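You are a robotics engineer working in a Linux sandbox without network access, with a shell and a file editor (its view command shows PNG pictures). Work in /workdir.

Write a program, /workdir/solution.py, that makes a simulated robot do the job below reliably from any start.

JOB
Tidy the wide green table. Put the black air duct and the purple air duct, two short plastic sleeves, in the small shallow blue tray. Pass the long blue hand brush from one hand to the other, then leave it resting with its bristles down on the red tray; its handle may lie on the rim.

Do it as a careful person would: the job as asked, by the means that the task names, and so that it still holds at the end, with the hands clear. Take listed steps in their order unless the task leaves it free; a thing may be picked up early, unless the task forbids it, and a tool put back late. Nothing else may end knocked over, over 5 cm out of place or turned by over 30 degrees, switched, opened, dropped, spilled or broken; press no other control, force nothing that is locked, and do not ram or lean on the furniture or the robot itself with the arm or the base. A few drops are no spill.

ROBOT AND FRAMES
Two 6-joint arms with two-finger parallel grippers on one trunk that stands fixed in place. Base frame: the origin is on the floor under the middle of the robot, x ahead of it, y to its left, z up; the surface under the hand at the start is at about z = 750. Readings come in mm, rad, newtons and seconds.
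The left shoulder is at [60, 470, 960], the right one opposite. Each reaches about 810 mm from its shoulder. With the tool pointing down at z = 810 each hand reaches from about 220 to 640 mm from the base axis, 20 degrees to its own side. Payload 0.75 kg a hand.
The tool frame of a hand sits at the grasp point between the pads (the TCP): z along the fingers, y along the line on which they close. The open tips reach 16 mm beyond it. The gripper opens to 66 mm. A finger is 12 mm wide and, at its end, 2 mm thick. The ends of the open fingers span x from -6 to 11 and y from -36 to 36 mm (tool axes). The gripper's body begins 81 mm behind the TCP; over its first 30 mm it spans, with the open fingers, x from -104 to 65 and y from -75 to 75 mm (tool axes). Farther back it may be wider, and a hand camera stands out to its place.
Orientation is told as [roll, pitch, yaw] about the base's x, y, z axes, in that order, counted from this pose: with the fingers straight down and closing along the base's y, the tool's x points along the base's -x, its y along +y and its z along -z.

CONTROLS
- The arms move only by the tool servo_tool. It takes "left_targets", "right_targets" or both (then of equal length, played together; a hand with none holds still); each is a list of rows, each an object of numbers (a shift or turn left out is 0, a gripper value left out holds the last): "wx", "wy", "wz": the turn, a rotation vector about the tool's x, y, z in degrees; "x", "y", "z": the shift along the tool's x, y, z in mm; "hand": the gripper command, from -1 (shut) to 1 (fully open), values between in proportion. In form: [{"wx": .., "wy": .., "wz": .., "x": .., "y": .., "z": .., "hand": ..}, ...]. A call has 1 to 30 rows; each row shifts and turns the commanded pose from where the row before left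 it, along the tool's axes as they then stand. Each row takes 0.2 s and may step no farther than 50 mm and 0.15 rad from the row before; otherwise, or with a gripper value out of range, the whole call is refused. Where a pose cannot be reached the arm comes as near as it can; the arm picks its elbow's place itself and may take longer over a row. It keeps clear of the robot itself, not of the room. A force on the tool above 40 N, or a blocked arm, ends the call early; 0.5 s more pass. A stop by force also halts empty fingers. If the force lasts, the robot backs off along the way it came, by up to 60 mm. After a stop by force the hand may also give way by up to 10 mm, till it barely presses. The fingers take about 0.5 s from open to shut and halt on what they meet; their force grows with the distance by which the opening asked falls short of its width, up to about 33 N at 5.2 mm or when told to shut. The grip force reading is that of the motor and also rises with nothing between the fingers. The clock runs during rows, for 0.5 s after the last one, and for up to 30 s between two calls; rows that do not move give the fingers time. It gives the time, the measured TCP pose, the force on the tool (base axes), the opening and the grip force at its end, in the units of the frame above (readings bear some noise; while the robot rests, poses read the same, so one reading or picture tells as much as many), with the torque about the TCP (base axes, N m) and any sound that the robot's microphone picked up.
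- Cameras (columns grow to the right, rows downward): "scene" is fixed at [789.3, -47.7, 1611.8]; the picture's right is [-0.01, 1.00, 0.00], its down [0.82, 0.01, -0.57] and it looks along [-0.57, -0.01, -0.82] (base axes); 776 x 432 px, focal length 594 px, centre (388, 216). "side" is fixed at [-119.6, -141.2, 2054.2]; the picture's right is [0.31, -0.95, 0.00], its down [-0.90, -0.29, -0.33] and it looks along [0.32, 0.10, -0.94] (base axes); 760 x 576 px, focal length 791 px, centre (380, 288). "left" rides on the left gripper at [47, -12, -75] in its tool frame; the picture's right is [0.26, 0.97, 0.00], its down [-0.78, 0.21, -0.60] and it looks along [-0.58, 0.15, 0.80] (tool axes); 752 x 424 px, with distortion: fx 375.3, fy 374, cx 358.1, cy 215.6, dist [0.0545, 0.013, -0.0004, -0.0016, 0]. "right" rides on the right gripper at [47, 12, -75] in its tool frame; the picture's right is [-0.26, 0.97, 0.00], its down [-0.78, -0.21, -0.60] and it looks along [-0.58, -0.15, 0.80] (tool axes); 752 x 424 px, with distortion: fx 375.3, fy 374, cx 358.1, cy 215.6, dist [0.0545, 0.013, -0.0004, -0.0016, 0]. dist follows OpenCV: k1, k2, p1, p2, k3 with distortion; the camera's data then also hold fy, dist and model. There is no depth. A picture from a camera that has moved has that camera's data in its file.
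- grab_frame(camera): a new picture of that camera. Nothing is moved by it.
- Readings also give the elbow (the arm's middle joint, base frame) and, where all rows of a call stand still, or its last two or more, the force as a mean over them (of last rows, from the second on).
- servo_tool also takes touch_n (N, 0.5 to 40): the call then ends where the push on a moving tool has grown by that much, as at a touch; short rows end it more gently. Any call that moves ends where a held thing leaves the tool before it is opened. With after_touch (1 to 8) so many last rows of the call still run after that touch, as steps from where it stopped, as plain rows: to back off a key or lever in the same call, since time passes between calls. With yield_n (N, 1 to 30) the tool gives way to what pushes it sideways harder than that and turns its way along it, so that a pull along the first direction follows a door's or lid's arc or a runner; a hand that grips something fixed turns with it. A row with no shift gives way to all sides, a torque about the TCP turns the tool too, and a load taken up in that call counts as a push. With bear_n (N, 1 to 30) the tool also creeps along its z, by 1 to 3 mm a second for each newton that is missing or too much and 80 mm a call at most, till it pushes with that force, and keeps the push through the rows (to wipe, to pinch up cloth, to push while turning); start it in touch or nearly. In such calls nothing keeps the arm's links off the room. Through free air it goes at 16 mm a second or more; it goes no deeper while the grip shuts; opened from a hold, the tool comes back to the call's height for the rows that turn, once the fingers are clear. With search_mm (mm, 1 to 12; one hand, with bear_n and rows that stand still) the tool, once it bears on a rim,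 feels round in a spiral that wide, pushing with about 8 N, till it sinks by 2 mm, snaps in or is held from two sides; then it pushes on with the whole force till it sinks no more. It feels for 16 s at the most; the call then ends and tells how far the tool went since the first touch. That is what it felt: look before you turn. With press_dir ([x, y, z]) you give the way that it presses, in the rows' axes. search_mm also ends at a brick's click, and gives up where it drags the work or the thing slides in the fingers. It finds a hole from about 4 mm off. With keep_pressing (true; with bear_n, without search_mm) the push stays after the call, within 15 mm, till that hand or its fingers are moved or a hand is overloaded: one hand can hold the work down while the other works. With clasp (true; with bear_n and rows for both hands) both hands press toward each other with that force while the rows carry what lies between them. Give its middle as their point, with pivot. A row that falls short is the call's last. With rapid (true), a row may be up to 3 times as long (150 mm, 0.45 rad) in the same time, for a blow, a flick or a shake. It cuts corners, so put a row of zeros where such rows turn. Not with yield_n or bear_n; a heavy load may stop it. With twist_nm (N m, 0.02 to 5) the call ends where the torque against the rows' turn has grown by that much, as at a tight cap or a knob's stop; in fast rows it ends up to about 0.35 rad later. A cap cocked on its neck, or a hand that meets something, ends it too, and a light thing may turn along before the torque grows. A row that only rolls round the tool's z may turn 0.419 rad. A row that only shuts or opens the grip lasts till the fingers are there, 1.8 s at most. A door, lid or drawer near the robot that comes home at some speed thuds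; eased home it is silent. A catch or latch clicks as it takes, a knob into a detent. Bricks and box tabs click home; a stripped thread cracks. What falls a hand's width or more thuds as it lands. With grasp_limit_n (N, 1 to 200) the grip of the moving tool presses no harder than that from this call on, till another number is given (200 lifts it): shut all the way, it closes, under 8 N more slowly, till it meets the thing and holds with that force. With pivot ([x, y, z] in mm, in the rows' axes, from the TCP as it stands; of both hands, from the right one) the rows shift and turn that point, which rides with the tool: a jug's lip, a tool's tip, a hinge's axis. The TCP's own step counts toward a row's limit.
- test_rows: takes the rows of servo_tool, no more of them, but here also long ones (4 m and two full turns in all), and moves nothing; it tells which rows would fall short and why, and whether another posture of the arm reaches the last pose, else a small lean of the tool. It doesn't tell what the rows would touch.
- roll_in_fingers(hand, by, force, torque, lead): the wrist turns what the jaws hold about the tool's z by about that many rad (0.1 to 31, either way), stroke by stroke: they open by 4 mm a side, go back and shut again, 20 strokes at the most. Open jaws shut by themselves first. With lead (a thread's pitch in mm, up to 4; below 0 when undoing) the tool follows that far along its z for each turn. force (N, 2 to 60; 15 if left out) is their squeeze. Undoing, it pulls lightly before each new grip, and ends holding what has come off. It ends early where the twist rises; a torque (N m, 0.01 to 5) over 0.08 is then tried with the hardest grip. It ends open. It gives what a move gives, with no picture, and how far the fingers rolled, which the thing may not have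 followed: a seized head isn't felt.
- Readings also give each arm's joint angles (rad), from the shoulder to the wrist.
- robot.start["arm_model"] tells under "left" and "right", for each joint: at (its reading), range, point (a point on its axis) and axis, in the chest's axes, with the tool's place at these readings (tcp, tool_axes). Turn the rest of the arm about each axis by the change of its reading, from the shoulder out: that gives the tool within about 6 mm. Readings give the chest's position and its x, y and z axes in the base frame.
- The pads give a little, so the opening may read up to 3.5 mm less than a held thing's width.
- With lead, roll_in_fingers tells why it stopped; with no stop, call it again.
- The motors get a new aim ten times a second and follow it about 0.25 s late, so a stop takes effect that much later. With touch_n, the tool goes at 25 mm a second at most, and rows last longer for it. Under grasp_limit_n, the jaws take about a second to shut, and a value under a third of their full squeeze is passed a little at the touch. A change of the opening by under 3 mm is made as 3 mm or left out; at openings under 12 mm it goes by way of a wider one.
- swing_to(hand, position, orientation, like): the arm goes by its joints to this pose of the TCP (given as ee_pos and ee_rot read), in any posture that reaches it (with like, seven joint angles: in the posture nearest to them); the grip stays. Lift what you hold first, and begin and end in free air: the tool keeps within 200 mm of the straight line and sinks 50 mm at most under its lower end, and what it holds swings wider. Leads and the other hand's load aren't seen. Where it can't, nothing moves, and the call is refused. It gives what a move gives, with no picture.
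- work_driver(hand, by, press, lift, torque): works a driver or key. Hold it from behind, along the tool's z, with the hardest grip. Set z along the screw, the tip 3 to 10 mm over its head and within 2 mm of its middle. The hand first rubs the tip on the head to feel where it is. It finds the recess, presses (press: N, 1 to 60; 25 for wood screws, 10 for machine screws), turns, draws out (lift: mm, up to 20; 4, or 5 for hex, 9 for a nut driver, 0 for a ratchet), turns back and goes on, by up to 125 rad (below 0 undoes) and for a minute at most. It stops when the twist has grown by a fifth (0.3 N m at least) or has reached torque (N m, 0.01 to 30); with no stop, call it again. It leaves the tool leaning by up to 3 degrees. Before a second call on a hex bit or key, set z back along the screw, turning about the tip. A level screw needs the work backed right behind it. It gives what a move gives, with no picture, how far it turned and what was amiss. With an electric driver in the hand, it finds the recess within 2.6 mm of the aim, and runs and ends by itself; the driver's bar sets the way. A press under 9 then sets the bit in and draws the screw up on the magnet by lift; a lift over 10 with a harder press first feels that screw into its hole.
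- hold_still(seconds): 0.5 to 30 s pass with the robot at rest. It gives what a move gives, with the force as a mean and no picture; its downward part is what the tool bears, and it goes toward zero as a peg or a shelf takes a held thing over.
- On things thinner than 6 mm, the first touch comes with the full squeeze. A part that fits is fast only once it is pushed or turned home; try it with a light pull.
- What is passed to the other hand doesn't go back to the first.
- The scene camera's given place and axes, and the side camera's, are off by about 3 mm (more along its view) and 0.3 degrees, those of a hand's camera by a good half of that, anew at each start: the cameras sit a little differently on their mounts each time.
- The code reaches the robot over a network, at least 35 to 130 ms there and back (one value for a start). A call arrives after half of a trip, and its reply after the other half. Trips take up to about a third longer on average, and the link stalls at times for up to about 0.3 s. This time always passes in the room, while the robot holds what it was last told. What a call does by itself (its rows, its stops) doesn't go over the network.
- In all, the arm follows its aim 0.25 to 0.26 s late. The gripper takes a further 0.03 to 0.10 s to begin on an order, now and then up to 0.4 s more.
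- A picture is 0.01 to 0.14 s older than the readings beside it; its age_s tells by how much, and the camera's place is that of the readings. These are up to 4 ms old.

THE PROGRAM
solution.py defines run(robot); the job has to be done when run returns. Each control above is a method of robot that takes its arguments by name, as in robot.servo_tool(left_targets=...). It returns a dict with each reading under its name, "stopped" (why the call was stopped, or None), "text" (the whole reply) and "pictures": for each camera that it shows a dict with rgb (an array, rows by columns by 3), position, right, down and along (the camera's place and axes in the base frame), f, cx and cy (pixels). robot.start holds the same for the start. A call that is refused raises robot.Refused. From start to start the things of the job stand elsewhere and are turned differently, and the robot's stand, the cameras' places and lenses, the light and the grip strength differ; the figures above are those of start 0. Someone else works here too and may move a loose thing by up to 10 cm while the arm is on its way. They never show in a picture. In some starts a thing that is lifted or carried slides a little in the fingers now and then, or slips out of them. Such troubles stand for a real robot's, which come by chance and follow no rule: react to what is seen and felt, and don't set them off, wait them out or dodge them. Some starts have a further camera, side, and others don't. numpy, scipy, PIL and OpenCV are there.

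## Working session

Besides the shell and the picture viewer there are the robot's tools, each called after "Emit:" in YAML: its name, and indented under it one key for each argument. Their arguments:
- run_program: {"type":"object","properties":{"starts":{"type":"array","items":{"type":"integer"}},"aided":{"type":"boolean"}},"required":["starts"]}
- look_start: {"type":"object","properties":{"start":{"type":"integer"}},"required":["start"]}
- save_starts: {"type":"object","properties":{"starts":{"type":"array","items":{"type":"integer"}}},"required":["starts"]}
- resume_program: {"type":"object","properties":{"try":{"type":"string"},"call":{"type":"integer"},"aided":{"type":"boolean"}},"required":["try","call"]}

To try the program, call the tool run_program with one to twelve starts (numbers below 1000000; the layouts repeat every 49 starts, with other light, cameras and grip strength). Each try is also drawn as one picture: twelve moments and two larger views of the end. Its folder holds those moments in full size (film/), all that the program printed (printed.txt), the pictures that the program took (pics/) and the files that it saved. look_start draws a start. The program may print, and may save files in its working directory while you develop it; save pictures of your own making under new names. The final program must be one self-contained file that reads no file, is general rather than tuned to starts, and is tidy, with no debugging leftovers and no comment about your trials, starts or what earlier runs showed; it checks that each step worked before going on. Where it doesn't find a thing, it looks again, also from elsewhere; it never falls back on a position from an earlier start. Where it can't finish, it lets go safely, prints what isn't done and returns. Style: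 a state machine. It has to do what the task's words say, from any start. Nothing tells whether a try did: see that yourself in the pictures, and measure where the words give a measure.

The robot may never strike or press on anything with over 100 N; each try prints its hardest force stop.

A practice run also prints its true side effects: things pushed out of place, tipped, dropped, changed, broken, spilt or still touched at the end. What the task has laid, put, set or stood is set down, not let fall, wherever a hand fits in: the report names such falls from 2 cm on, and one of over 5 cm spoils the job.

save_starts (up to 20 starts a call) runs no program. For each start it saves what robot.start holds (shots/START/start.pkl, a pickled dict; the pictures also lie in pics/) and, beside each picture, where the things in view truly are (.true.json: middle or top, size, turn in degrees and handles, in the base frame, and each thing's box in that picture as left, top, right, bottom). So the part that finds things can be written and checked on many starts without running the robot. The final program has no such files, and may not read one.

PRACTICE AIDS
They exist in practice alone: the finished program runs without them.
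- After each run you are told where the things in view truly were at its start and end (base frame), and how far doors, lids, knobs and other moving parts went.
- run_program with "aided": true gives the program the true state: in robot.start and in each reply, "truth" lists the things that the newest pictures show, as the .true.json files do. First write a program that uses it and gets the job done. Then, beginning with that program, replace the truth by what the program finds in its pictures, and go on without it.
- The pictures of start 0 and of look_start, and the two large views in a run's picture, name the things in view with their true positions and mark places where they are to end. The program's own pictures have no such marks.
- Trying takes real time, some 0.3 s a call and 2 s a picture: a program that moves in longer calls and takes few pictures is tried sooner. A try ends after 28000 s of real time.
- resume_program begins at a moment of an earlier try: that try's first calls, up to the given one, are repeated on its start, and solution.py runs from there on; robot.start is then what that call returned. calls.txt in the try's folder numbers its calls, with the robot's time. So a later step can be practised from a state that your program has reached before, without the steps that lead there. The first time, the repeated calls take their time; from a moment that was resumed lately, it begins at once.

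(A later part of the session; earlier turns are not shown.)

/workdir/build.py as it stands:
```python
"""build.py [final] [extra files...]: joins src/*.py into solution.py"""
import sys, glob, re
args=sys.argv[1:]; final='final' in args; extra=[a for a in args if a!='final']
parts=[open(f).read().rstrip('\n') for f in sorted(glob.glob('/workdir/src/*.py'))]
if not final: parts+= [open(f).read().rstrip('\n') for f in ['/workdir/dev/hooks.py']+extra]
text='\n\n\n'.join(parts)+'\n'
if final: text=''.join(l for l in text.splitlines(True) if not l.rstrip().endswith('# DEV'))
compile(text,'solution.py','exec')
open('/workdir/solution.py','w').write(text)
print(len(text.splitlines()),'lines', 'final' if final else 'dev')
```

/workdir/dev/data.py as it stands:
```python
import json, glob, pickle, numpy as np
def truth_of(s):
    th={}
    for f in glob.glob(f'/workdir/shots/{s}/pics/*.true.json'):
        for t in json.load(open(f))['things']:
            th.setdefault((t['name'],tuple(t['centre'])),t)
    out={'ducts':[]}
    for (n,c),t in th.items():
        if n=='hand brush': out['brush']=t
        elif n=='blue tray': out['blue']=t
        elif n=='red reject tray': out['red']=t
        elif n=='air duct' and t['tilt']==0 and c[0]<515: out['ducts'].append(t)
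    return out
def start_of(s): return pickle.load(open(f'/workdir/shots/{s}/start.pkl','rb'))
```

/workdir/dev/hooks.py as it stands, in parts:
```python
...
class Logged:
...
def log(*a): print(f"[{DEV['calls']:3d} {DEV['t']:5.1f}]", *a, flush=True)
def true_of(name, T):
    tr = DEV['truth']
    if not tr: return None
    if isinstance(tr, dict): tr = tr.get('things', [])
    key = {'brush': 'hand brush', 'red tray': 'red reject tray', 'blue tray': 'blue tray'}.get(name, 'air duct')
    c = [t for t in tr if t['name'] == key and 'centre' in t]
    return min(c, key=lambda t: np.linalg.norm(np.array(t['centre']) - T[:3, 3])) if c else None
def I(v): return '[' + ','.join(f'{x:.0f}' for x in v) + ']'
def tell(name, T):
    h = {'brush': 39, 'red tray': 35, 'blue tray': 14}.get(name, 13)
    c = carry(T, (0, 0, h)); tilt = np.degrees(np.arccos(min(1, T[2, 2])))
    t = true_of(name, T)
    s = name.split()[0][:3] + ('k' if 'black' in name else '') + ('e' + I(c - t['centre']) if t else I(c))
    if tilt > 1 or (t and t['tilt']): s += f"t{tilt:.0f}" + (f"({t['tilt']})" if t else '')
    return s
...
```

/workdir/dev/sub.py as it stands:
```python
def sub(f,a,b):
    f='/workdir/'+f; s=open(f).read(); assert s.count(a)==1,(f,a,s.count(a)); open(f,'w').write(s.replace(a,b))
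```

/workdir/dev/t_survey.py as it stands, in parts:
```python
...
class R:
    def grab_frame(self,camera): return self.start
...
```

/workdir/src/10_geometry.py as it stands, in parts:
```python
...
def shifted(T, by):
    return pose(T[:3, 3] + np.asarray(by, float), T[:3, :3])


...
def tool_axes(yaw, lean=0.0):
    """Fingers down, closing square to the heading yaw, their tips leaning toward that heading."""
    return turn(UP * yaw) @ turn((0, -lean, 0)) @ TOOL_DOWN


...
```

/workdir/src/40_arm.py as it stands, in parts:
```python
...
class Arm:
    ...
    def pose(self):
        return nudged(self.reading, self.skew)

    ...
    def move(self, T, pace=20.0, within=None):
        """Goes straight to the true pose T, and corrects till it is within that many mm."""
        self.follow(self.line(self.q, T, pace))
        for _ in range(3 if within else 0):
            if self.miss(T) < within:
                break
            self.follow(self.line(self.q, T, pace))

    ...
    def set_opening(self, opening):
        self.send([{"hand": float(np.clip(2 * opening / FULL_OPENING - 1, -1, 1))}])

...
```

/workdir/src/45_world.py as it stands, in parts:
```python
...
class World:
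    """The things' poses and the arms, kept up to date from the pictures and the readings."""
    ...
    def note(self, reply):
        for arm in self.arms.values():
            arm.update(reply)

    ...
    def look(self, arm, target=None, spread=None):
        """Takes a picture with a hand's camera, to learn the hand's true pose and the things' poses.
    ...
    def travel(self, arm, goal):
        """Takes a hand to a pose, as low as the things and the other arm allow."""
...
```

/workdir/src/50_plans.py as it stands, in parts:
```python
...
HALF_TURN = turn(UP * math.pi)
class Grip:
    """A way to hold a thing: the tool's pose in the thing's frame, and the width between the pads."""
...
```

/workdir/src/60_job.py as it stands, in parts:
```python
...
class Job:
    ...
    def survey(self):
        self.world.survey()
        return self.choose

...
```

Emit:
run_program:
  starts: [1,2,3,4,6,8,9,10]
  aided: true

```text
start 1: the program ran to its end; ended at 142 s after 86 calls; force stops 0; side effects: none; picture: runs/010_start1/film.png
truly, at the start (base frame, mm): air duct middle [285.0, 51.0, 763.0], turned 80.0 degrees; blue tray middle [292.0, 187.0, 764.0], turned -88.0 degrees; air duct middle [401.0, 182.0, 763.0], turned -4.0 degrees; hand brush middle [241.0, -251.0, 789.0], turned -83.0 degrees; red reject tray middle [375.0, -200.0, 785.0], turned -90.0 degrees; fan power button middle [476.0, 195.0, 773.0], slid to -0.0 (shut 0.0, open 2.0); battery cell middle [495.0, 147.0, 768.0], turned -90.0 degrees; cell spring middle [495.0, 113.0, 763.0], slid to 1.3 (shut 0.0, open 3.0); fan housing middle [495.0, 191.0, 774.0], turned -90.0 degrees; motor lead middle [523.0, 261.0, 789.0]; fan housing middle [489.0, -70.0,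 774.0], turned -95.0 degrees; air duct middle [570.0, 150.0, 763.0], turned -90.0 degrees; trim ring middle [500.0, -308.0, 816.0], turned -90.0 degrees; motor shaft middle [572.0, -5.0, 780.0], turned to 0.0 degrees (shut 0.0, open 360.0); impeller middle [572.0, 255.0, 789.0], turned -90.0 degrees; air duct middle [500.0, -306.0, 799.0], turned -90.0 degrees
truly, at the end (base frame, mm): air duct middle [297.0, 154.0, 767.0], turned 8.0 degrees; blue tray middle [293.0, 187.0, 764.0], turned -88.0 degrees; air duct middle [292.0, 220.0, 767.0], turned -2.0 degrees; hand brush middle [376.0, -242.0, 802.0], turned 97.0 degrees; red reject tray middle [375.0, -200.0, 785.0], turned -90.0 degrees; trim ring middle [500.0, -308.0, 816.0], turned -90.0 degrees; fan power button middle [481.0, -356.0, 773.0], slid to -0.0 (shut 0.0, open 2.0); handle cover middle [500.0, -397.0, 781.0], turned -90.0 degrees; air duct middle [500.0, -306.0, 799.0], turned -90.0 degrees; impeller middle [500.0, -306.0, 797.0], turned -90.0 degrees; hand fan middle [500.0, -360.0, 774.0], turned -90.0 degrees; handle cover middle [498.0, 336.0, 760.0], turned -6.0 degrees; handle cover middle [504.0, 338.0, 757.0], turned 7.0 degrees; handle cover middle [498.0, 338.0, 751.0], turned 4.0 degrees; handle cover middle [501.0, 336.0, 754.0], turned -3.0 degrees; motor core middle [500.0, -303.0, 772.0], turned -90.0 degrees
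truly, parts that move: fan power button slides from 0 (shut) to 2 (open) mm: -0 at the start, -0 to -0 on the way, -0 at the end; cell spring slides from 0 (shut) to 3 (open) mm: 1.3 at the start, 1.3 to 1.3 on the way, 1.3 at the end; motor shaft turns from 0 (shut) to 360 (open) degrees: 0 at the start, 0 to 0 on the way, 0 at the end
survey choose approach pick stow choose approach pick stow choose approach pick present take_over lay choose check
The job is done.

start 2: the program ran to its end; ended at 147 s after 90 calls; force stops 0; side effects: none; picture: runs/010_start2/film.png
truly, at the start (base frame, mm): air duct middle [401.0, 81.0, 763.0], turned -125.0 degrees; blue tray middle [398.0, 219.0, 764.0], turned -103.0 degrees; air duct middle [383.0, -22.0, 763.0], turned -75.0 degrees; hand brush middle [281.0, -312.0, 789.0], turned 90.0 degrees; red reject tray middle [425.0, -250.0, 785.0], turned -90.0 degrees; trim ring middle [550.0, -358.0, 816.0], turned -90.0 degrees; air duct middle [550.0, -356.0, 799.0], turned -90.0 degrees; impeller middle [550.0, -356.0, 797.0], turned -90.0 degrees; cell spring middle [533.0, -196.0, 764.0], slid to -0.0 (shut 0.0, open 3.0); fan power button middle [531.0, -406.0, 773.0], slid to -0.0 (shut 0.0, open 2.0); fan power button middle [526.0, 145.0, 773.0], slid to -0.0 (shut 0.0, open 2.0); hand fan middle [550.0, -410.0, 774.0], turned -90.0 degrees; fan housing middle [545.0, 141.0, 774.0], turned -90.0 degrees; battery cell middle [545.0, 97.0, 768.0], turned -90.0 degrees; trim ring middle [645.0, -358.0, 816.0], turned -90.0 degrees; fan housing middle [539.0, -120.0, 774.0], turned -95.0 degrees
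truly, at the end (base frame, mm): air duct middle [406.0, 252.0, 767.0], turned -50.0 degrees; blue tray middle [398.0, 219.0, 764.0], turned -103.0 degrees; air duct middle [393.0, 187.0, 767.0], turned -57.0 degrees; hand brush middle [428.0, -201.0, 803.0], turned -90.0 degrees; red reject tray middle [425.0, -250.0, 785.0], turned -90.0 degrees; trim ring middle [550.0, -358.0, 816.0], turned -90.0 degrees; air duct middle [550.0, -356.0, 799.0], turned -90.0 degrees; impeller middle [550.0, -356.0, 797.0], turned -90.0 degrees; fan power button middle [531.0, -406.0, 773.0], slid to -0.0 (shut 0.0, open 2.0); handle cover middle [550.0, -447.0, 781.0], turned -90.0 degrees; hand fan middle [550.0, -410.0, 774.0], turned -90.0 degrees; handle cover middle [548.0, 286.0, 760.0], turned -6.0 degrees; handle cover middle [554.0, 288.0, 757.0], turned 7.0 degrees; trim ring middle [645.0, -358.0, 816.0], turned -90.0 degrees; cell spring middle [533.0, -196.0, 764.0], slid to -0.0 (shut 0.0, open 3.0); fan power button middle [625.0, -406.0, 773.0], slid to -0.0 (shut 0.0, open 2.0)
truly, parts that move: cell spring slides from 0 (shut) to 3 (open) mm: -0 at the start, -0 to 1.3 on the way, -0 at the end; fan power button slides from 0 (shut) to 2 (open) mm: -0 at the start, -0 to -0 on the way, -0 at the end; motor shaft turns from 0 (shut) to 360 (open) degrees: 0 at the start, 0 to 0 on the way, 0 at the end
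survey choose approach pick approach pick stow choose approach pick stow choose approach pick present take_over lay choose check
The job is done.

start 3: the program ran to its end; ended at 134 s after 82 calls; force stops 0; side effects: none; picture: runs/010_start3/film.png
truly, at the start (base frame, mm): air duct middle [285.0, 62.0, 763.0], turned 133.0 degrees; blue tray middle [358.0, 197.0, 764.0], turned -4.0 degrees; air duct middle [384.0, 0.0, 763.0], turned 125.0 degrees; hand brush middle [247.0, -195.0, 789.0], turned 85.0 degrees; red reject tray middle [375.0, -200.0, 785.0], turned -90.0 degrees; fan power button middle [476.0, 195.0, 773.0], slid to -0.0 (shut 0.0, open 2.0); battery cell middle [495.0, 147.0, 768.0], turned -90.0 degrees; cell spring middle [495.0, 113.0, 763.0], slid to 1.3 (shut 0.0, open 3.0); fan housing middle [495.0, 190.0, 774.0], turned -90.0 degrees; trim ring middle [500.0, -308.0, 816.0], turned -90.0 degrees; motor lead middle [524.0, 261.0, 789.0]; air duct middle [500.0, -306.0, 799.0], turned -90.0 degrees; impeller middle [500.0, -306.0, 797.0], turned -90.0 degrees; fan housing middle [489.0, -70.0, 774.0], turned -95.0 degrees; air duct middle [570.0, 150.0, 763.0], turned -90.0 degrees; impeller middle [572.0, 255.0, 789.0], turned -90.0 degrees
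truly, at the end (base frame, mm): air duct middle [324.0, 201.0, 767.0], turned 68.0 degrees; blue tray middle [356.0, 198.0, 764.0], turned -4.0 degrees; air duct middle [388.0, 196.0, 767.0], turned 120.0 degrees; hand brush middle [380.0, -245.0, 803.0], turned 97.0 degrees; red reject tray middle [375.0, -200.0, 785.0], turned -90.0 degrees; trim ring middle [500.0, -308.0, 816.0], turned -90.0 degrees; fan power button middle [481.0, -356.0, 773.0], slid to -0.0 (shut 0.0, open 2.0); handle cover middle [500.0, -397.0, 781.0], turned -90.0 degrees; air duct middle [500.0, -306.0, 799.0], turned -90.0 degrees; impeller middle [500.0, -306.0, 797.0], turned -90.0 degrees; hand fan middle [500.0, -361.0, 774.0], turned -90.0 degrees; handle cover middle [498.0, 336.0, 760.0], turned -6.0 degrees; motor core middle [500.0, -303.0, 772.0], turned -90.0 degrees; handle cover middle [504.0, 338.0, 757.0], turned 7.0 degrees; handle cover middle [501.0, 336.0, 754.0], turned -3.0 degrees; handle cover middle [498.0, 338.0, 751.0], turned 4.0 degrees
truly, parts that move: fan power button slides from 0 (shut) to 2 (open) mm: -0 at the start, -0 to -0 on the way, -0 at the end; cell spring slides from 0 (shut) to 3 (open) mm: 1.3 at the start, -0 to 1.3 on the way, -0 at the end; motor shaft turns from 0 (shut) to 360 (open) degrees: 0 at the start, 0 to 0 on the way, 0 at the end
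survey choose approach pick stow choose approach pick stow choose approach pick present take_over lay choose check
The job is done.

start 4: the program ran to its end; ended at 126 s after 81 calls; force stops 0; side effects: none; picture: runs/010_start4/film.png
truly, at the start (base frame, mm): air duct middle [269.0, 145.0, 763.0], turned 136.0 degrees; blue tray middle [337.0, 260.0, 764.0], turned -171.0 degrees; air duct middle [440.0, 51.0, 763.0], turned 60.0 degrees; hand brush middle [277.0, -348.0, 789.0], turned 87.0 degrees; red reject tray middle [425.0, -250.0, 785.0], turned -90.0 degrees; fan power button middle [526.0, 145.0, 773.0], slid to -0.0 (shut 0.0, open 2.0); fan housing middle [545.0, 141.0, 774.0], turned -90.0 degrees; battery cell middle [545.0, 97.0, 768.0], turned -90.0 degrees; cell spring middle [545.0, 63.0, 763.0], slid to 1.3 (shut 0.0, open 3.0); motor lead middle [573.0, 211.0, 789.0]; fan power button middle [520.0, -114.0, 773.0], slid to -0.0 (shut 0.0, open 2.0); handle cover middle [548.0, 286.0, 760.0], turned -6.0 degrees; fan housing middle [539.0, -120.0, 774.0], turned -95.0 degrees; air duct middle [620.0, 100.0, 763.0], turned -90.0 degrees; impeller middle [622.0, 205.0, 789.0], turned -90.0 degrees; handle cover middle [551.0, 286.0, 754.0], turned -3.0 degrees
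truly, at the end (base frame, mm): air duct middle [365.0, 262.0, 767.0], turned 131.0 degrees; blue tray middle [335.0, 261.0, 764.0], turned -171.0 degrees; air duct middle [303.0, 256.0, 767.0], turned -22.0 degrees; hand brush middle [432.0, -283.0, 802.0], turned 105.0 degrees; red reject tray middle [425.0, -248.0, 785.0], turned -90.0 degrees; trim ring middle [550.0, -358.0, 816.0], turned -90.0 degrees; air duct middle [550.0, -356.0, 799.0], turned -90.0 degrees; impeller middle [550.0, -356.0, 797.0], turned -90.0 degrees; handle cover middle [550.0, -447.0, 781.0], turned -90.0 degrees; hand fan middle [550.0, -410.0, 774.0], turned -90.0 degrees; handle cover middle [548.0, 286.0, 760.0], turned -6.0 degrees; handle cover middle [554.0, 288.0, 757.0], turned 7.0 degrees; handle cover middle [551.0, 286.0, 754.0], turned -3.0 degrees; trim ring middle [645.0, -358.0, 816.0], turned -90.0 degrees; fan power button middle [625.0, -406.0, 773.0], slid to -0.0 (shut 0.0, open 2.0); air duct middle [645.0, -356.0, 799.0], turned -90.0 degrees
truly, parts that move: fan power button slides from 0 (shut) to 2 (open) mm: -0 at the start, -0 to -0 on the way, -0 at the end; cell spring slides from 0 (shut) to 3 (open) mm: 1.3 at the start, 1.3 to 1.3 on the way, 1.3 at the end; motor shaft turns from 0 (shut) to 360 (open) degrees: 0 at the start, 0 to 0 on the way, 0 at the end
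survey choose approach pick stow choose approach pick stow choose approach pick present take_over lay choose check
The job is done.

start 6: the program ran to its end; ended at 60 s after 47 calls; force stops 0; side effects: none; picture: runs/010_start6/film.png
truly, at the start (base frame, mm): air duct middle [267.0, 63.0, 763.0], turned 142.0 degrees; blue tray middle [353.0, 207.0, 764.0], turned -130.0 degrees; air duct middle [390.0, -2.0, 763.0], turned 20.0 degrees; hand brush middle [310.0, -189.0, 789.0], turned -90.0 degrees; red reject tray middle [425.0, -250.0, 785.0], turned -90.0 degrees; fan power button middle [526.0, 145.0, 773.0], slid to -0.0 (shut 0.0, open 2.0); battery cell middle [545.0, 97.0, 768.0], turned -90.0 degrees; fan housing middle [545.0, 141.0, 774.0], turned -90.0 degrees; motor lead middle [573.0, 211.0, 789.0]; fan power button middle [520.0, -114.0, 773.0], slid to -0.0 (shut 0.0, open 2.0); fan housing middle [539.0, -120.0, 774.0], turned -95.0 degrees; air duct middle [620.0, 100.0, 763.0], turned -90.0 degrees; impeller middle [622.0, 205.0, 789.0], turned -90.0 degrees; handle cover middle [548.0, 286.0, 760.0], turned -6.0 degrees; handle cover middle [551.0, 286.0, 754.0], turned -3.0 degrees; handle cover middle [554.0, 288.0, 757.0], turned 7.0 degrees
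truly, at the end (base frame, mm): air duct middle [374.0, 231.0, 767.0], turned -169.0 degrees; blue tray middle [353.0, 207.0, 764.0], turned -130.0 degrees; air duct middle [332.0, 182.0, 767.0], turned 9.0 degrees; hand brush middle [310.0, -189.0, 789.0], turned -90.0 degrees; red reject tray middle [425.0, -250.0, 785.0], turned -90.0 degrees; fan power button middle [526.0, 145.0, 773.0], slid to -0.0 (shut 0.0, open 2.0); fan housing middle [545.0, 141.0, 774.0], turned -90.0 degrees; battery cell middle [545.0, 97.0, 768.0], turned -90.0 degrees; handle cover middle [548.0, 286.0, 760.0], turned -6.0 degrees; handle cover middle [548.0, 288.0, 751.0], turned 4.0 degrees; handle cover middle [551.0, 286.0, 754.0], turned -3.0 degrees; handle cover middle [554.0, 288.0, 757.0], turned 7.0 degrees; trim ring middle [550.0, -358.0, 816.0], turned -90.0 degrees; fan power button middle [531.0, -406.0, 773.0], slid to -0.0 (shut 0.0, open 2.0); air duct middle [550.0, -356.0, 799.0], turned -90.0 degrees; impeller middle [550.0, -356.0, 797.0], turned -90.0 degrees
truly, parts that move: fan power button slides from 0 (shut) to 2 (open) mm: -0 at the start, -0 to -0 on the way, -0 at the end; motor shaft turns from 0 (shut) to 360 (open) degrees: 0 at the start, 0 to 0 on the way, 0 at the end; cell spring slides from 0 (shut) to 3 (open) mm: 1.3 at the start, 1.3 to 1.3 on the way, 1.3 at the end
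survey choose approach pick stow choose approach pick stow choose approach give_up
Not done: brush

start 8: the program ran to its end; ended at 133 s after 88 calls; force stops 0; side effects: none; picture: runs/010_start8/film.png
truly, at the start (base frame, mm): air duct middle [307.0, 63.0, 763.0], turned -174.0 degrees; blue tray middle [433.0, 273.0, 764.0], turned -55.0 degrees; air duct middle [508.0, 39.0, 763.0], turned -88.0 degrees; hand brush middle [347.0, -189.0, 789.0], turned 87.0 degrees; red reject tray middle [475.0, -200.0, 785.0], turned -90.0 degrees; fan power button middle [570.0, -64.0, 773.0], slid to -0.0 (shut 0.0, open 2.0); cell spring middle [583.0, -146.0, 764.0], slid to -0.0 (shut 0.0, open 3.0); fan housing middle [589.0, -70.0, 774.0], turned -95.0 degrees; trim ring middle [600.0, -308.0, 816.0], turned -90.0 degrees; air duct middle [600.0, -306.0, 799.0], turned -90.0 degrees; impeller middle [600.0, -306.0, 797.0], turned -90.0 degrees; motor core middle [600.0, -303.0, 772.0], turned -90.0 degrees; impeller middle [655.0, -160.0, 757.0], turned -90.0 degrees; hand fan middle [600.0, -360.0, 774.0], turned -90.0 degrees; motor shaft middle [672.0, -5.0, 780.0], turned to 0.0 degrees (shut 0.0, open 360.0); handle cover middle [600.0, -397.0, 781.0], turned -90.0 degrees
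truly, at the end (base frame, mm): air duct middle [452.0, 245.0, 767.0], turned -109.0 degrees; blue tray middle [433.0, 273.0, 764.0], turned -55.0 degrees; air duct middle [415.0, 300.0, 767.0], turned 7.0 degrees; hand brush middle [474.0, -246.0, 803.0], turned 91.0 degrees; red reject tray middle [475.0, -200.0, 785.0], turned -90.0 degrees; fan power button middle [581.0, -356.0, 773.0], slid to -0.0 (shut 0.0, open 2.0); trim ring middle [600.0, -308.0, 816.0], turned -90.0 degrees; handle cover middle [600.0, -397.0, 781.0], turned -90.0 degrees; air duct middle [600.0, -306.0, 799.0], turned -90.0 degrees; impeller middle [600.0, -306.0, 797.0], turned -90.0 degrees; hand fan middle [600.0, -360.0, 774.0], turned -90.0 degrees; handle cover middle [598.0, 336.0, 760.0], turned -6.0 degrees; motor core middle [600.0, -303.0, 772.0], turned -90.0 degrees; handle cover middle [598.0, 338.0, 751.0], turned 4.0 degrees; handle cover middle [604.0, 338.0, 757.0], turned 7.0 degrees; handle cover middle [601.0, 336.0, 754.0], turned -3.0 degrees
truly, parts that move: fan power button slides from 0 (shut) to 2 (open) mm: -0 at the start, -0 to -0 on the way, -0 at the end; cell spring slides from 0 (shut) to 3 (open) mm: -0 at the start, -0 to 1.3 on the way, -0 at the end; motor shaft turns from 0 (shut) to 360 (open) degrees: 0 at the start, 0 to 0 on the way, 0 at the end
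survey choose approach pick stow choose approach pick stow choose approach pick present take_over lay choose check
The job is done.

start 9: the program ran to its end; ended at 134 s after 81 calls; force stops 1, the hardest at 40 N; side effects: reject tray was pushed out of place; brush is still touched; picture: runs/010_start9/film.png
truly, at the start (base frame, mm): air duct middle [321.0, 138.0, 763.0], turned -169.0 degrees; blue tray middle [360.0, 272.0, 764.0], turned 0.0 degrees; air duct middle [438.0, -68.0, 763.0], turned 33.0 degrees; hand brush middle [266.0, -191.0, 789.0], turned -78.0 degrees; red reject tray middle [425.0, -250.0, 785.0], turned -90.0 degrees; fan power button middle [520.0, -114.0, 773.0], slid to -0.0 (shut 0.0, open 2.0); fan power button middle [526.0, 145.0, 773.0], slid to -0.0 (shut 0.0, open 2.0); fan housing middle [539.0, -120.0, 774.0], turned -95.0 degrees; fan housing middle [545.0, 141.0, 774.0], turned -90.0 degrees; battery cell middle [545.0, 97.0, 768.0], turned -90.0 degrees; trim ring middle [550.0, -358.0, 816.0], turned -90.0 degrees; handle cover middle [548.0, 286.0, 760.0], turned -6.0 degrees; air duct middle [550.0, -356.0, 799.0], turned -90.0 degrees; impeller middle [550.0, -356.0, 797.0], turned -90.0 degrees; handle cover middle [551.0, 286.0, 754.0], turned -3.0 degrees; impeller middle [622.0, 205.0, 789.0], turned -90.0 degrees
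truly, at the end (base frame, mm): air duct middle [393.0, 272.0, 767.0], turned 175.0 degrees; blue tray middle [360.0, 272.0, 764.0], turned 0.0 degrees; air duct middle [333.0, 269.0, 767.0], turned -178.0 degrees; hand brush middle [444.0, -281.0, 849.0], turned 112.0 degrees; red reject tray middle [434.0, -420.0, 785.0], turned -92.0 degrees; cell spring middle [533.0, -196.0, 764.0], slid to -0.0 (shut 0.0, open 3.0); fan housing middle [539.0, -120.0, 774.0], turned -95.0 degrees; impeller middle [605.0, -210.0, 757.0], turned -90.0 degrees; trim ring middle [553.0, -358.0, 816.0], turned -90.0 degrees; air duct middle [552.0, -356.0, 799.0], turned -90.0 degrees; impeller middle [552.0, -356.0, 797.0], turned -90.0 degrees; air duct middle [642.0, -135.0, 763.0], turned -90.0 degrees; motor shaft middle [622.0, -55.0, 780.0], turned to 0.0 degrees (shut 0.0, open 360.0); motor core middle [622.0, -55.0, 764.0], turned -90.0 degrees; hand fan middle [551.0, -410.0, 774.0], turned -90.0 degrees; handle cover middle [551.0, -447.0, 782.0], turned -90.0 degrees
truly, parts that move: fan power button slides from 0 (shut) to 2 (open) mm: -0 at the start, -0 to -0 on the way, -0 at the end; motor shaft turns from 0 (shut) to 360 (open) degrees: 0 at the start, 0 to 0 on the way, 0 at the end; cell spring slides from 0 (shut) to 3 (open) mm: -0 at the start, -0 to -0 on the way, -0 at the end
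survey choose approach pick stow choose approach pick stow choose approach pick present take_over lay recover give_up
[ 77 131.3] STOP servo_tool stopped in row 1 (left hand): the force on the tool passed its limit at 40 N (the readings are from after the stop); the commanded pose is now the measured one | time_s: 13
Not done: brush

start 10: the program ran to its end; ended at 123 s after 83 calls; force stops 0; side effects: none; picture: runs/010_start10/film.png
truly, at the start (base frame, mm): air duct middle [266.0, 201.0, 763.0], turned -117.0 degrees; blue tray middle [393.0, 269.0, 764.0], turned -79.0 degrees; air duct middle [394.0, 3.0, 763.0], turned 80.0 degrees; hand brush middle [278.0, -181.0, 789.0], turned 100.0 degrees; red reject tray middle [425.0, -200.0, 785.0], turned -90.0 degrees; fan power button middle [526.0, 195.0, 773.0], slid to -0.0 (shut 0.0, open 2.0); fan housing middle [545.0, 191.0, 774.0], turned -90.0 degrees; motor lead middle [573.0, 261.0, 789.0]; fan power button middle [520.0, -64.0, 773.0], slid to -0.0 (shut 0.0, open 2.0); battery cell middle [545.0, 147.0, 768.0], turned -90.0 degrees; fan housing middle [539.0, -70.0, 774.0], turned -95.0 degrees; handle cover middle [548.0, 336.0, 760.0], turned -6.0 degrees; impeller middle [622.0, 255.0, 789.0], turned -90.0 degrees; handle cover middle [554.0, 338.0, 757.0], turned 7.0 degrees; handle cover middle [551.0, 336.0, 754.0], turned -3.0 degrees; handle cover middle [548.0, 338.0, 751.0], turned 4.0 degrees
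truly, at the end (base frame, mm): air duct middle [399.0, 236.0, 767.0], turned -92.0 degrees; blue tray middle [393.0, 269.0, 764.0], turned -79.0 degrees; air duct middle [385.0, 301.0, 767.0], turned 166.0 degrees; hand brush middle [424.0, -153.0, 803.0], turned -88.0 degrees; red reject tray middle [425.0, -200.0, 785.0], turned -90.0 degrees; trim ring middle [550.0, -308.0, 816.0], turned -90.0 degrees; fan power button middle [531.0, -356.0, 773.0], slid to -0.0 (shut 0.0, open 2.0); handle cover middle [550.0, -397.0, 781.0], turned -90.0 degrees; air duct middle [550.0, -306.0, 799.0], turned -90.0 degrees; impeller middle [550.0, -306.0, 797.0], turned -90.0 degrees; hand fan middle [550.0, -360.0, 774.0], turned -90.0 degrees; handle cover middle [548.0, 336.0, 760.0], turned -6.0 degrees; handle cover middle [554.0, 338.0, 757.0], turned 7.0 degrees; handle cover middle [548.0, 338.0, 751.0], turned 4.0 degrees; fan power button middle [625.0, -356.0, 773.0], slid to -0.0 (shut 0.0, open 2.0); fan housing middle [545.0, 191.0, 774.0], turned -90.0 degrees
truly, parts that move: fan power button slides from 0 (shut) to 2 (open) mm: -0 at the start, -0 to -0 on the way, -0 at the end; motor shaft turns from 0 (shut) to 360 (open) degrees: 0 at the start, 0 to 0 on the way, 0 at the end
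survey choose approach pick stow choose approach pick stow choose approach pick present take_over lay choose check
The job is done.
```

```bash
cd /workdir; sed -n '/approach brush/,$p' runs/010_start9/log.txt | cut -c1-190; tail -7 runs/010_start6/log.txt | cut -c1-190; cat runs/010_start9/calls.txt | tail -16 | tr '\n' ';'
```

```text
[ 45  66.1] == approach brush left None 30F open 56.6 66.1
[ 45  66.1] plans left:inf None; right:26.5 rear 15F;
[ 45  66.1] route left room 30 from [335,237,828] to [340,400,980] 14
[ 46  77.2] route right room 40 from [338,-400,980] to [267,-219,921] 10
[ 48  81.8] pic 16  r[258,-223,922]sk[-7,-4,-1][2,1,-5] rede[-1,-1,0]40/42 brue[-3,-0,-0]126/129
[ 48  81.8] == pick brush right rear 15F open 56.6 66.1
[ 51  84.8] pic 17  r[263,-176,851]sk[-6,-4,0][3,1,-5] rede[-1,-1,0]11/11? brue[-3,-0,-0]84/86
[ 53  86.1] pic 18  r[261,-177,835]sk[-6,-3,-0][3,1,-5] rede[-2,-1,0]11/11? brue[-3,-0,-0]72/74
[ 55  88.0] pic 19  r[262,-185,808]sk[-6,-2,-0][3,1,-5] rede[-2,-1,0]10/10? brue[-3,-1,-0]55/56
[ 57  90.2] == present brush right rear 15F open 56.6 35.3
[ 57  90.2] route right room 30 from [264,-187,921] to [387,-108,921] 37
[ 62 105.1] pic 20  r[390,-108,895]sk[-4,-3,0][3,0,-5] rede[-2,-1,0]20/20 brue[-4,-2,-0]t1(5)45/50
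[ 62 105.1] == take_over brush right front 45F open 56.6 35.3
[ 62 105.1] route left room 40 from [340,402,982] to [387,39,1008] 13
[ 64 111.4] pic 21  l[382,40,1004]sk[-7,-4,-5][3,-1,1] rede[-1,-0,0]31/31 brue[-0,-1,-2]t1(5)69/69
[ 66 113.5] pic 22  l[391,41,922]sk[-7,-4,-5][3,-1,1] brue[2,-1,-7]t1(5)47/47
[ 68 115.0] pic 23  l[391,27,906]sk[-7,-4,-5][3,-1,1] brue[0,-3,-6]t2(5)45/47
[ 70 116.7] pic 24  l[390,9,887]sk[-7,-4,-5][3,-1,1] rede[-1,-0,0]1/1? brue[0,-4,-5]t2(5)43/45
[ 73 121.2] route right room 40 from [390,-123,941] to [340,-400,980] 12
[ 74 126.7] == lay brush left front 45F open 35.3 57.4
[ 74 126.7] route left room 20 from [391,7,898] to [404,-181,898] 8
[ 77 131.3] STOP servo_tool stopped in row 1 (left hand): the force on the tool passed its limit at 40 N (the readings are from after the stop); the commanded pose is now the measured one | 
[ 77 131.3] == recover brush left front 45F open 35.3 57.4
[ 81 133.8] {'name': 'hand brush', 'centre': [444.0, -281.0, 849.0], 'size': [284.0, 36.0, 78.0], 'yaw': 112.0, 'tilt': 10, 'foot_top_z': [785.0, 912.0], 'handles': [[477.0, -362.0, 857.0]]}
[ 81 133.8] == give_up brush left front 45F open 35.3 57.4
Not done: brush
[ 41  52.9] pic 13  l[330,185,819]sk[-1,-7,-4][-0,-4,-2] rede[0,1,-0]23/23 blue[1,1,-0]14/14 blake[1,1,0]14/14 pure[-0,1,-1]t2(0)31/36
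[ 47  59.7] pic 14  l[328,191,822]sk[-2,-7,-3][-0,-4,-2] rede[0,-0,0]30/30 blue[1,1,-0]33/33 pure[1,1,-0]14/14 blake[-0,1,0]16/16
[ 47  59.7] == choose purple duct left None 10F open 55.6 65.9
[ 47  59.7] == approach brush left None 10F open 55.6 65.9
[ 47  59.7] plans left:inf None; right:inf None;
[ 47  59.7] == give_up brush left None open 55.6 65.9
Not done: brush
66 113.5 s grab_frame;67 115.0 s servo_tool;68 115.0 s grab_frame;69 116.7 s servo_tool;70 116.7 s grab_frame;71 118.5 s servo_tool;72 119.7 s servo_tool;73 121.2 s servo_tool;74 126.7 s servo_tool;75 127.9 s servo_tool;76 130.2 s servo_tool;77 131.3 s servo_tool;78 133.8 s hold_still;79 133.9 s grab_frame;80 133.9 s grab_frame;81 134.0 s grab_frame;
```

View /workdir/runs/010_start9/film.png

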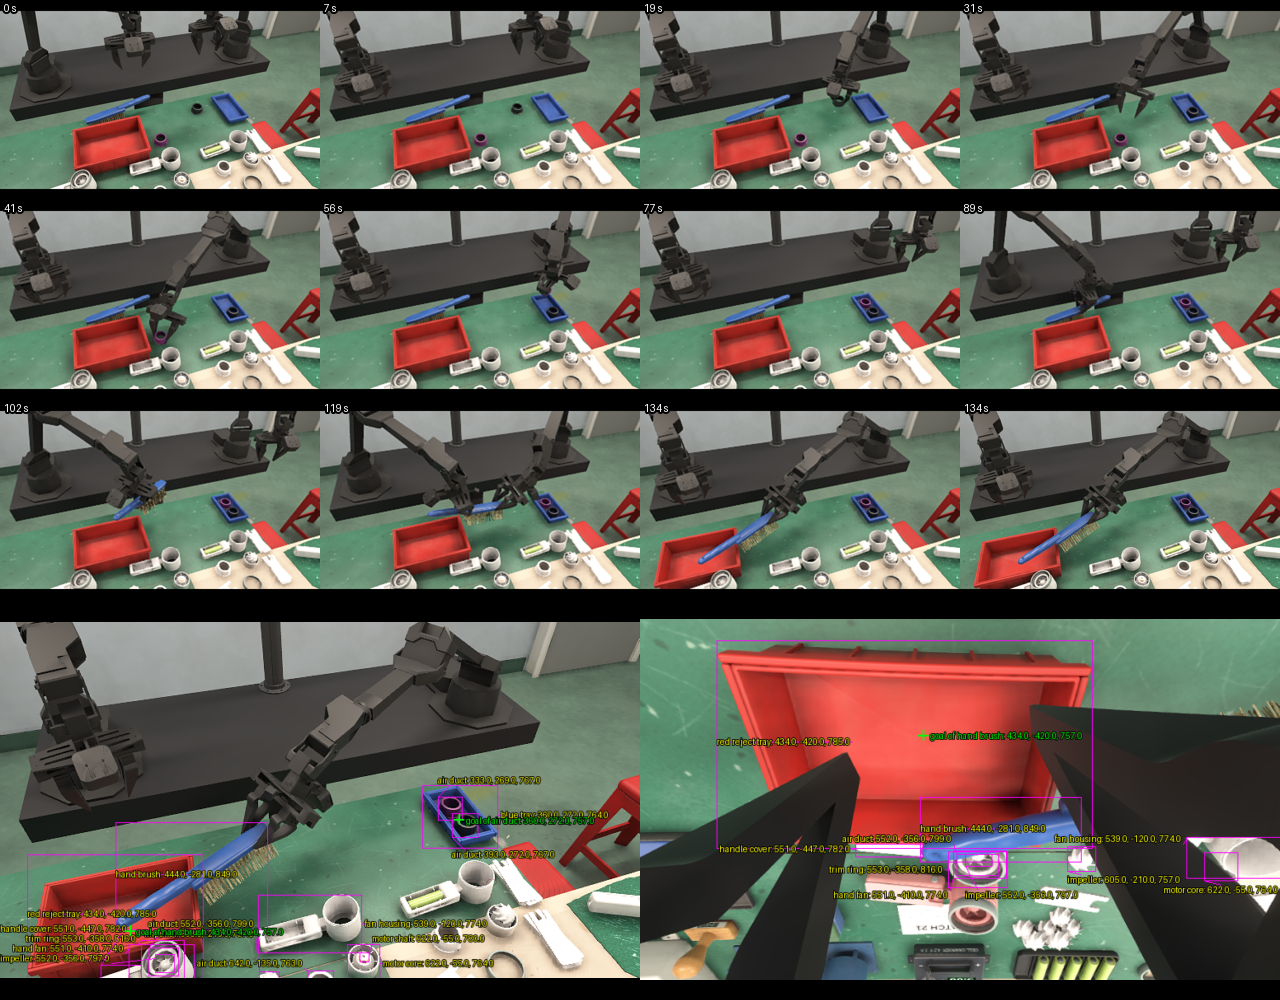

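```bash
cd /workdir; python3 - <<'E'
import sys; sys.path.insert(0,'dev')
from sub import sub
from data import *
b=truth_of(7)['brush']; print(b)
sub('dev/hooks.py','''    if tilt > 1 or''','''    if name == 'brush':
        e = np.degrees(Rotation.from_matrix(T[:3, :3]).as_euler('xyz'))
        s += f"p{-e[1]:.0f}r{e[0]:.0f}"
        if t: s += f"(p{true_pitch(t):.0f}t{t['tilt']})"
    elif tilt > 1 or''')
sub('dev/hooks.py','''def tell(''','''def true_pitch(t):
    d = np.array(t['handles'][0]) - t['centre']
    return np.degrees(np.arctan2(d[2], np.hypot(d[0], d[1])) - np.arctan2(23.7, 84.5))
def tell(''')
E
cat > /tmp/exp3.py <<'E'
def run(robot):
    robot=Logged(robot)
    World.debug=World.debug_route=lambda *a,**k:None
    w=World(robot); w.survey()
    R,L=w.arms['right'],w.arms['left']; b=w.things['brush']
    def trial(A,x,lean,depth,z=52,force=200):
        G=Grip((x,0,z),tool_axes(0,math.radians(lean))@HALF_TURN,35,0,depth=depth).pose
        w.travel(A,b.pose@G@pose((-20,0,-100)))
        w.look(A,b); A.set_opening(50)
        A.move(b.pose@G@pose((0,0,-25-depth))); w.look(A,b)
        A.move(b.pose@G,pace=10,within=2.5)
        w.note(robot.servo_tool(right_targets=[{'hand':-1},{},{},{}],grasp_limit_n=force)); f=robot.hold_still(seconds=0.5)[A.side+'_finger_force']
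        T0=A.pose
        A.move(shifted(T0,(0,0,60)),pace=12); robot.hold_still(seconds=2)
        robot.grab_frame(camera='scene'); t=true_of('brush',b.pose)
        log(x,lean,depth,z,'open',A.opening,f,'pitch %.1f'%true_pitch(t),t['tilt'],t['centre'][2])
        A.move(shifted(T0,(0,0,-2)),pace=8); A.set_opening(50)
        A.move(A.pose@pose((0,0,-50-depth)),pace=20)
    w.travel(L,pose((330,330,1000),tool_axes(-0.5)))
    for x in (-55,-35,-15): trial(R,x,10,8,force=4)
    for a in ((-125,15,8),(-108,15,8),(-108,45,8),(-108,45,8,47),(-108,45,8,56),(-108,45,15),(-125,45,15),(-95,45,15)): trial(R,*a)
    for a in ((-108,45,15,52,20),(-108,45,15,52,14),(-108,15,12,52,20),(-108,15,12,52,14)): trial(R,*a)
E
python3 build.py /tmp/exp3.py
```

```text
{'name': 'hand brush', 'centre': [301.0, -128.0, 789.0], 'size': [284.0, 36.0, 78.0], 'yaw': -86.0, 'tilt': 0, 'foot_top_z': [750.0, 828.0], 'handles': [[295.0, -43.0, 813.0]], 'box': [285, 240, 464, 320]}
1501 lines dev
```

Emit:
run_program:
  starts: [7]
  aided: true

```text
start 7: the program ran to its end; ended at 294 s after 215 calls; force stops 0; side effects: none; picture: runs/011_start7/film.png
truly, at the start (base frame, mm): air duct middle [479.0, 91.0, 763.0], turned -75.0 degrees; blue tray middle [456.0, 197.0, 764.0], turned 172.0 degrees; air duct middle [476.0, 2.0, 763.0], turned 154.0 degrees; hand brush middle [301.0, -128.0, 789.0], turned -86.0 degrees; red reject tray middle [475.0, -200.0, 785.0], turned -90.0 degrees; fan power button middle [576.0, 195.0, 773.0], slid to -0.0 (shut 0.0, open 2.0); battery cell middle [595.0, 147.0, 768.0], turned -90.0 degrees; fan housing middle [595.0, 190.0, 774.0], turned -90.0 degrees; fan housing middle [589.0, -70.0, 774.0], turned -95.0 degrees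; air duct middle [670.0, 150.0, 763.0], turned -90.0 degrees; motor shaft middle [672.0, -5.0, 780.0], turned to 0.0 degrees (shut 0.0, open 360.0); handle cover middle [598.0, 336.0, 760.0], turned -6.0 degrees; impeller middle [672.0, 255.0, 789.0], turned -90.0 degrees; motor core middle [672.0, -5.0, 764.0], turned -90.0 degrees; cell spring middle [583.0, -146.0, 764.0], slid to -0.0 (shut 0.0, open 3.0); handle cover middle [601.0, 336.0, 754.0], turned -3.0 degrees
truly, at the end (base frame, mm): air duct middle [479.0, 91.0, 763.0], turned -75.0 degrees; blue tray middle [456.0, 197.0, 764.0], turned 172.0 degrees; air duct middle [476.0, 2.0, 763.0], turned 154.0 degrees; hand brush middle [330.0, -117.0, 789.0], turned -87.0 degrees; red reject tray middle [475.0, -200.0, 785.0], turned -90.0 degrees; trim ring middle [600.0, -309.0, 816.0], turned -90.0 degrees; air duct middle [600.0, -306.0, 799.0], turned -90.0 degrees; impeller middle [600.0, -306.0, 797.0], turned -90.0 degrees; cell spring middle [583.0, -146.0, 764.0], slid to -0.0 (shut 0.0, open 3.0); hand fan middle [600.0, -361.0, 774.0], turned -90.0 degrees; handle cover middle [600.0, -397.0, 781.0], turned -90.0 degrees; fan housing middle [589.0, -70.0, 774.0], turned -95.0 degrees; impeller middle [655.0, -160.0, 757.0], turned -90.0 degrees; fan power button middle [576.0, 195.0, 773.0], slid to -0.0 (shut 0.0, open 2.0); handle cover middle [598.0, 336.0, 760.0], turned -6.0 degrees; handle cover middle [598.0, 338.0, 751.0], turned 4.0 degrees
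truly, parts that move: fan power button slides from 0 (shut) to 2 (open) mm: -0 at the start, -0 to -0 on the way, -0 at the end; motor shaft turns from 0 (shut) to 360 (open) degrees: 0 at the start, 0 to 0 on the way, 0 at the end; cell spring slides from 0 (shut) to 3 (open) mm: -0 at the start, -0 to -0 on the way, -0 at the end
[ 14  25.6] -55 10 8 52 open 36.0 6.5 pitch -18.9 19 828.0
[ 28  44.2] -35 10 8 52 open 36.0 3.5 pitch 0.9 2 848.0
[ 42  63.3] -15 10 8 52 open 36.0 6.4 pitch 31.6 32 854.0
[ 58  84.0] -125 15 8 52 open 35.6 32.8 pitch -0.4 1 845.0
[ 72 102.3] -108 15 8 52 open 35.6 33.3 pitch -2.6 3 840.0
[ 86 120.9] -108 45 8 52 open 35.6 32.9 pitch 0.2 1 848.0
[100 139.8] -108 45 8 47 open 35.6 32.8 pitch -2.5 3 844.0
[114 157.9] -108 45 8 56 open 35.6 32.4 pitch -2.0 2 844.0
[128 176.0] -108 45 15 52 open 35.6 32.8 pitch 0.8 0 846.0
[142 194.7] -125 45 15 52 open 35.6 33.1 pitch -2.0 2 843.0
[156 212.8] -95 45 15 52 open 35.6 33.3 pitch 0.2 0 848.0
[170 231.7] -108 45 15 52 open 35.6 19.3 pitch -20.8 21 815.0
[184 251.1] -108 45 15 52 open 35.6 12.3 pitch -28.1 28 803.0
[198 269.7] -108 15 12 52 open 35.6 19.6 pitch -23.5 24 808.0
[212 288.8] -108 15 12 52 open 36.0 13.1 pitch -27.5 28 802.0
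```

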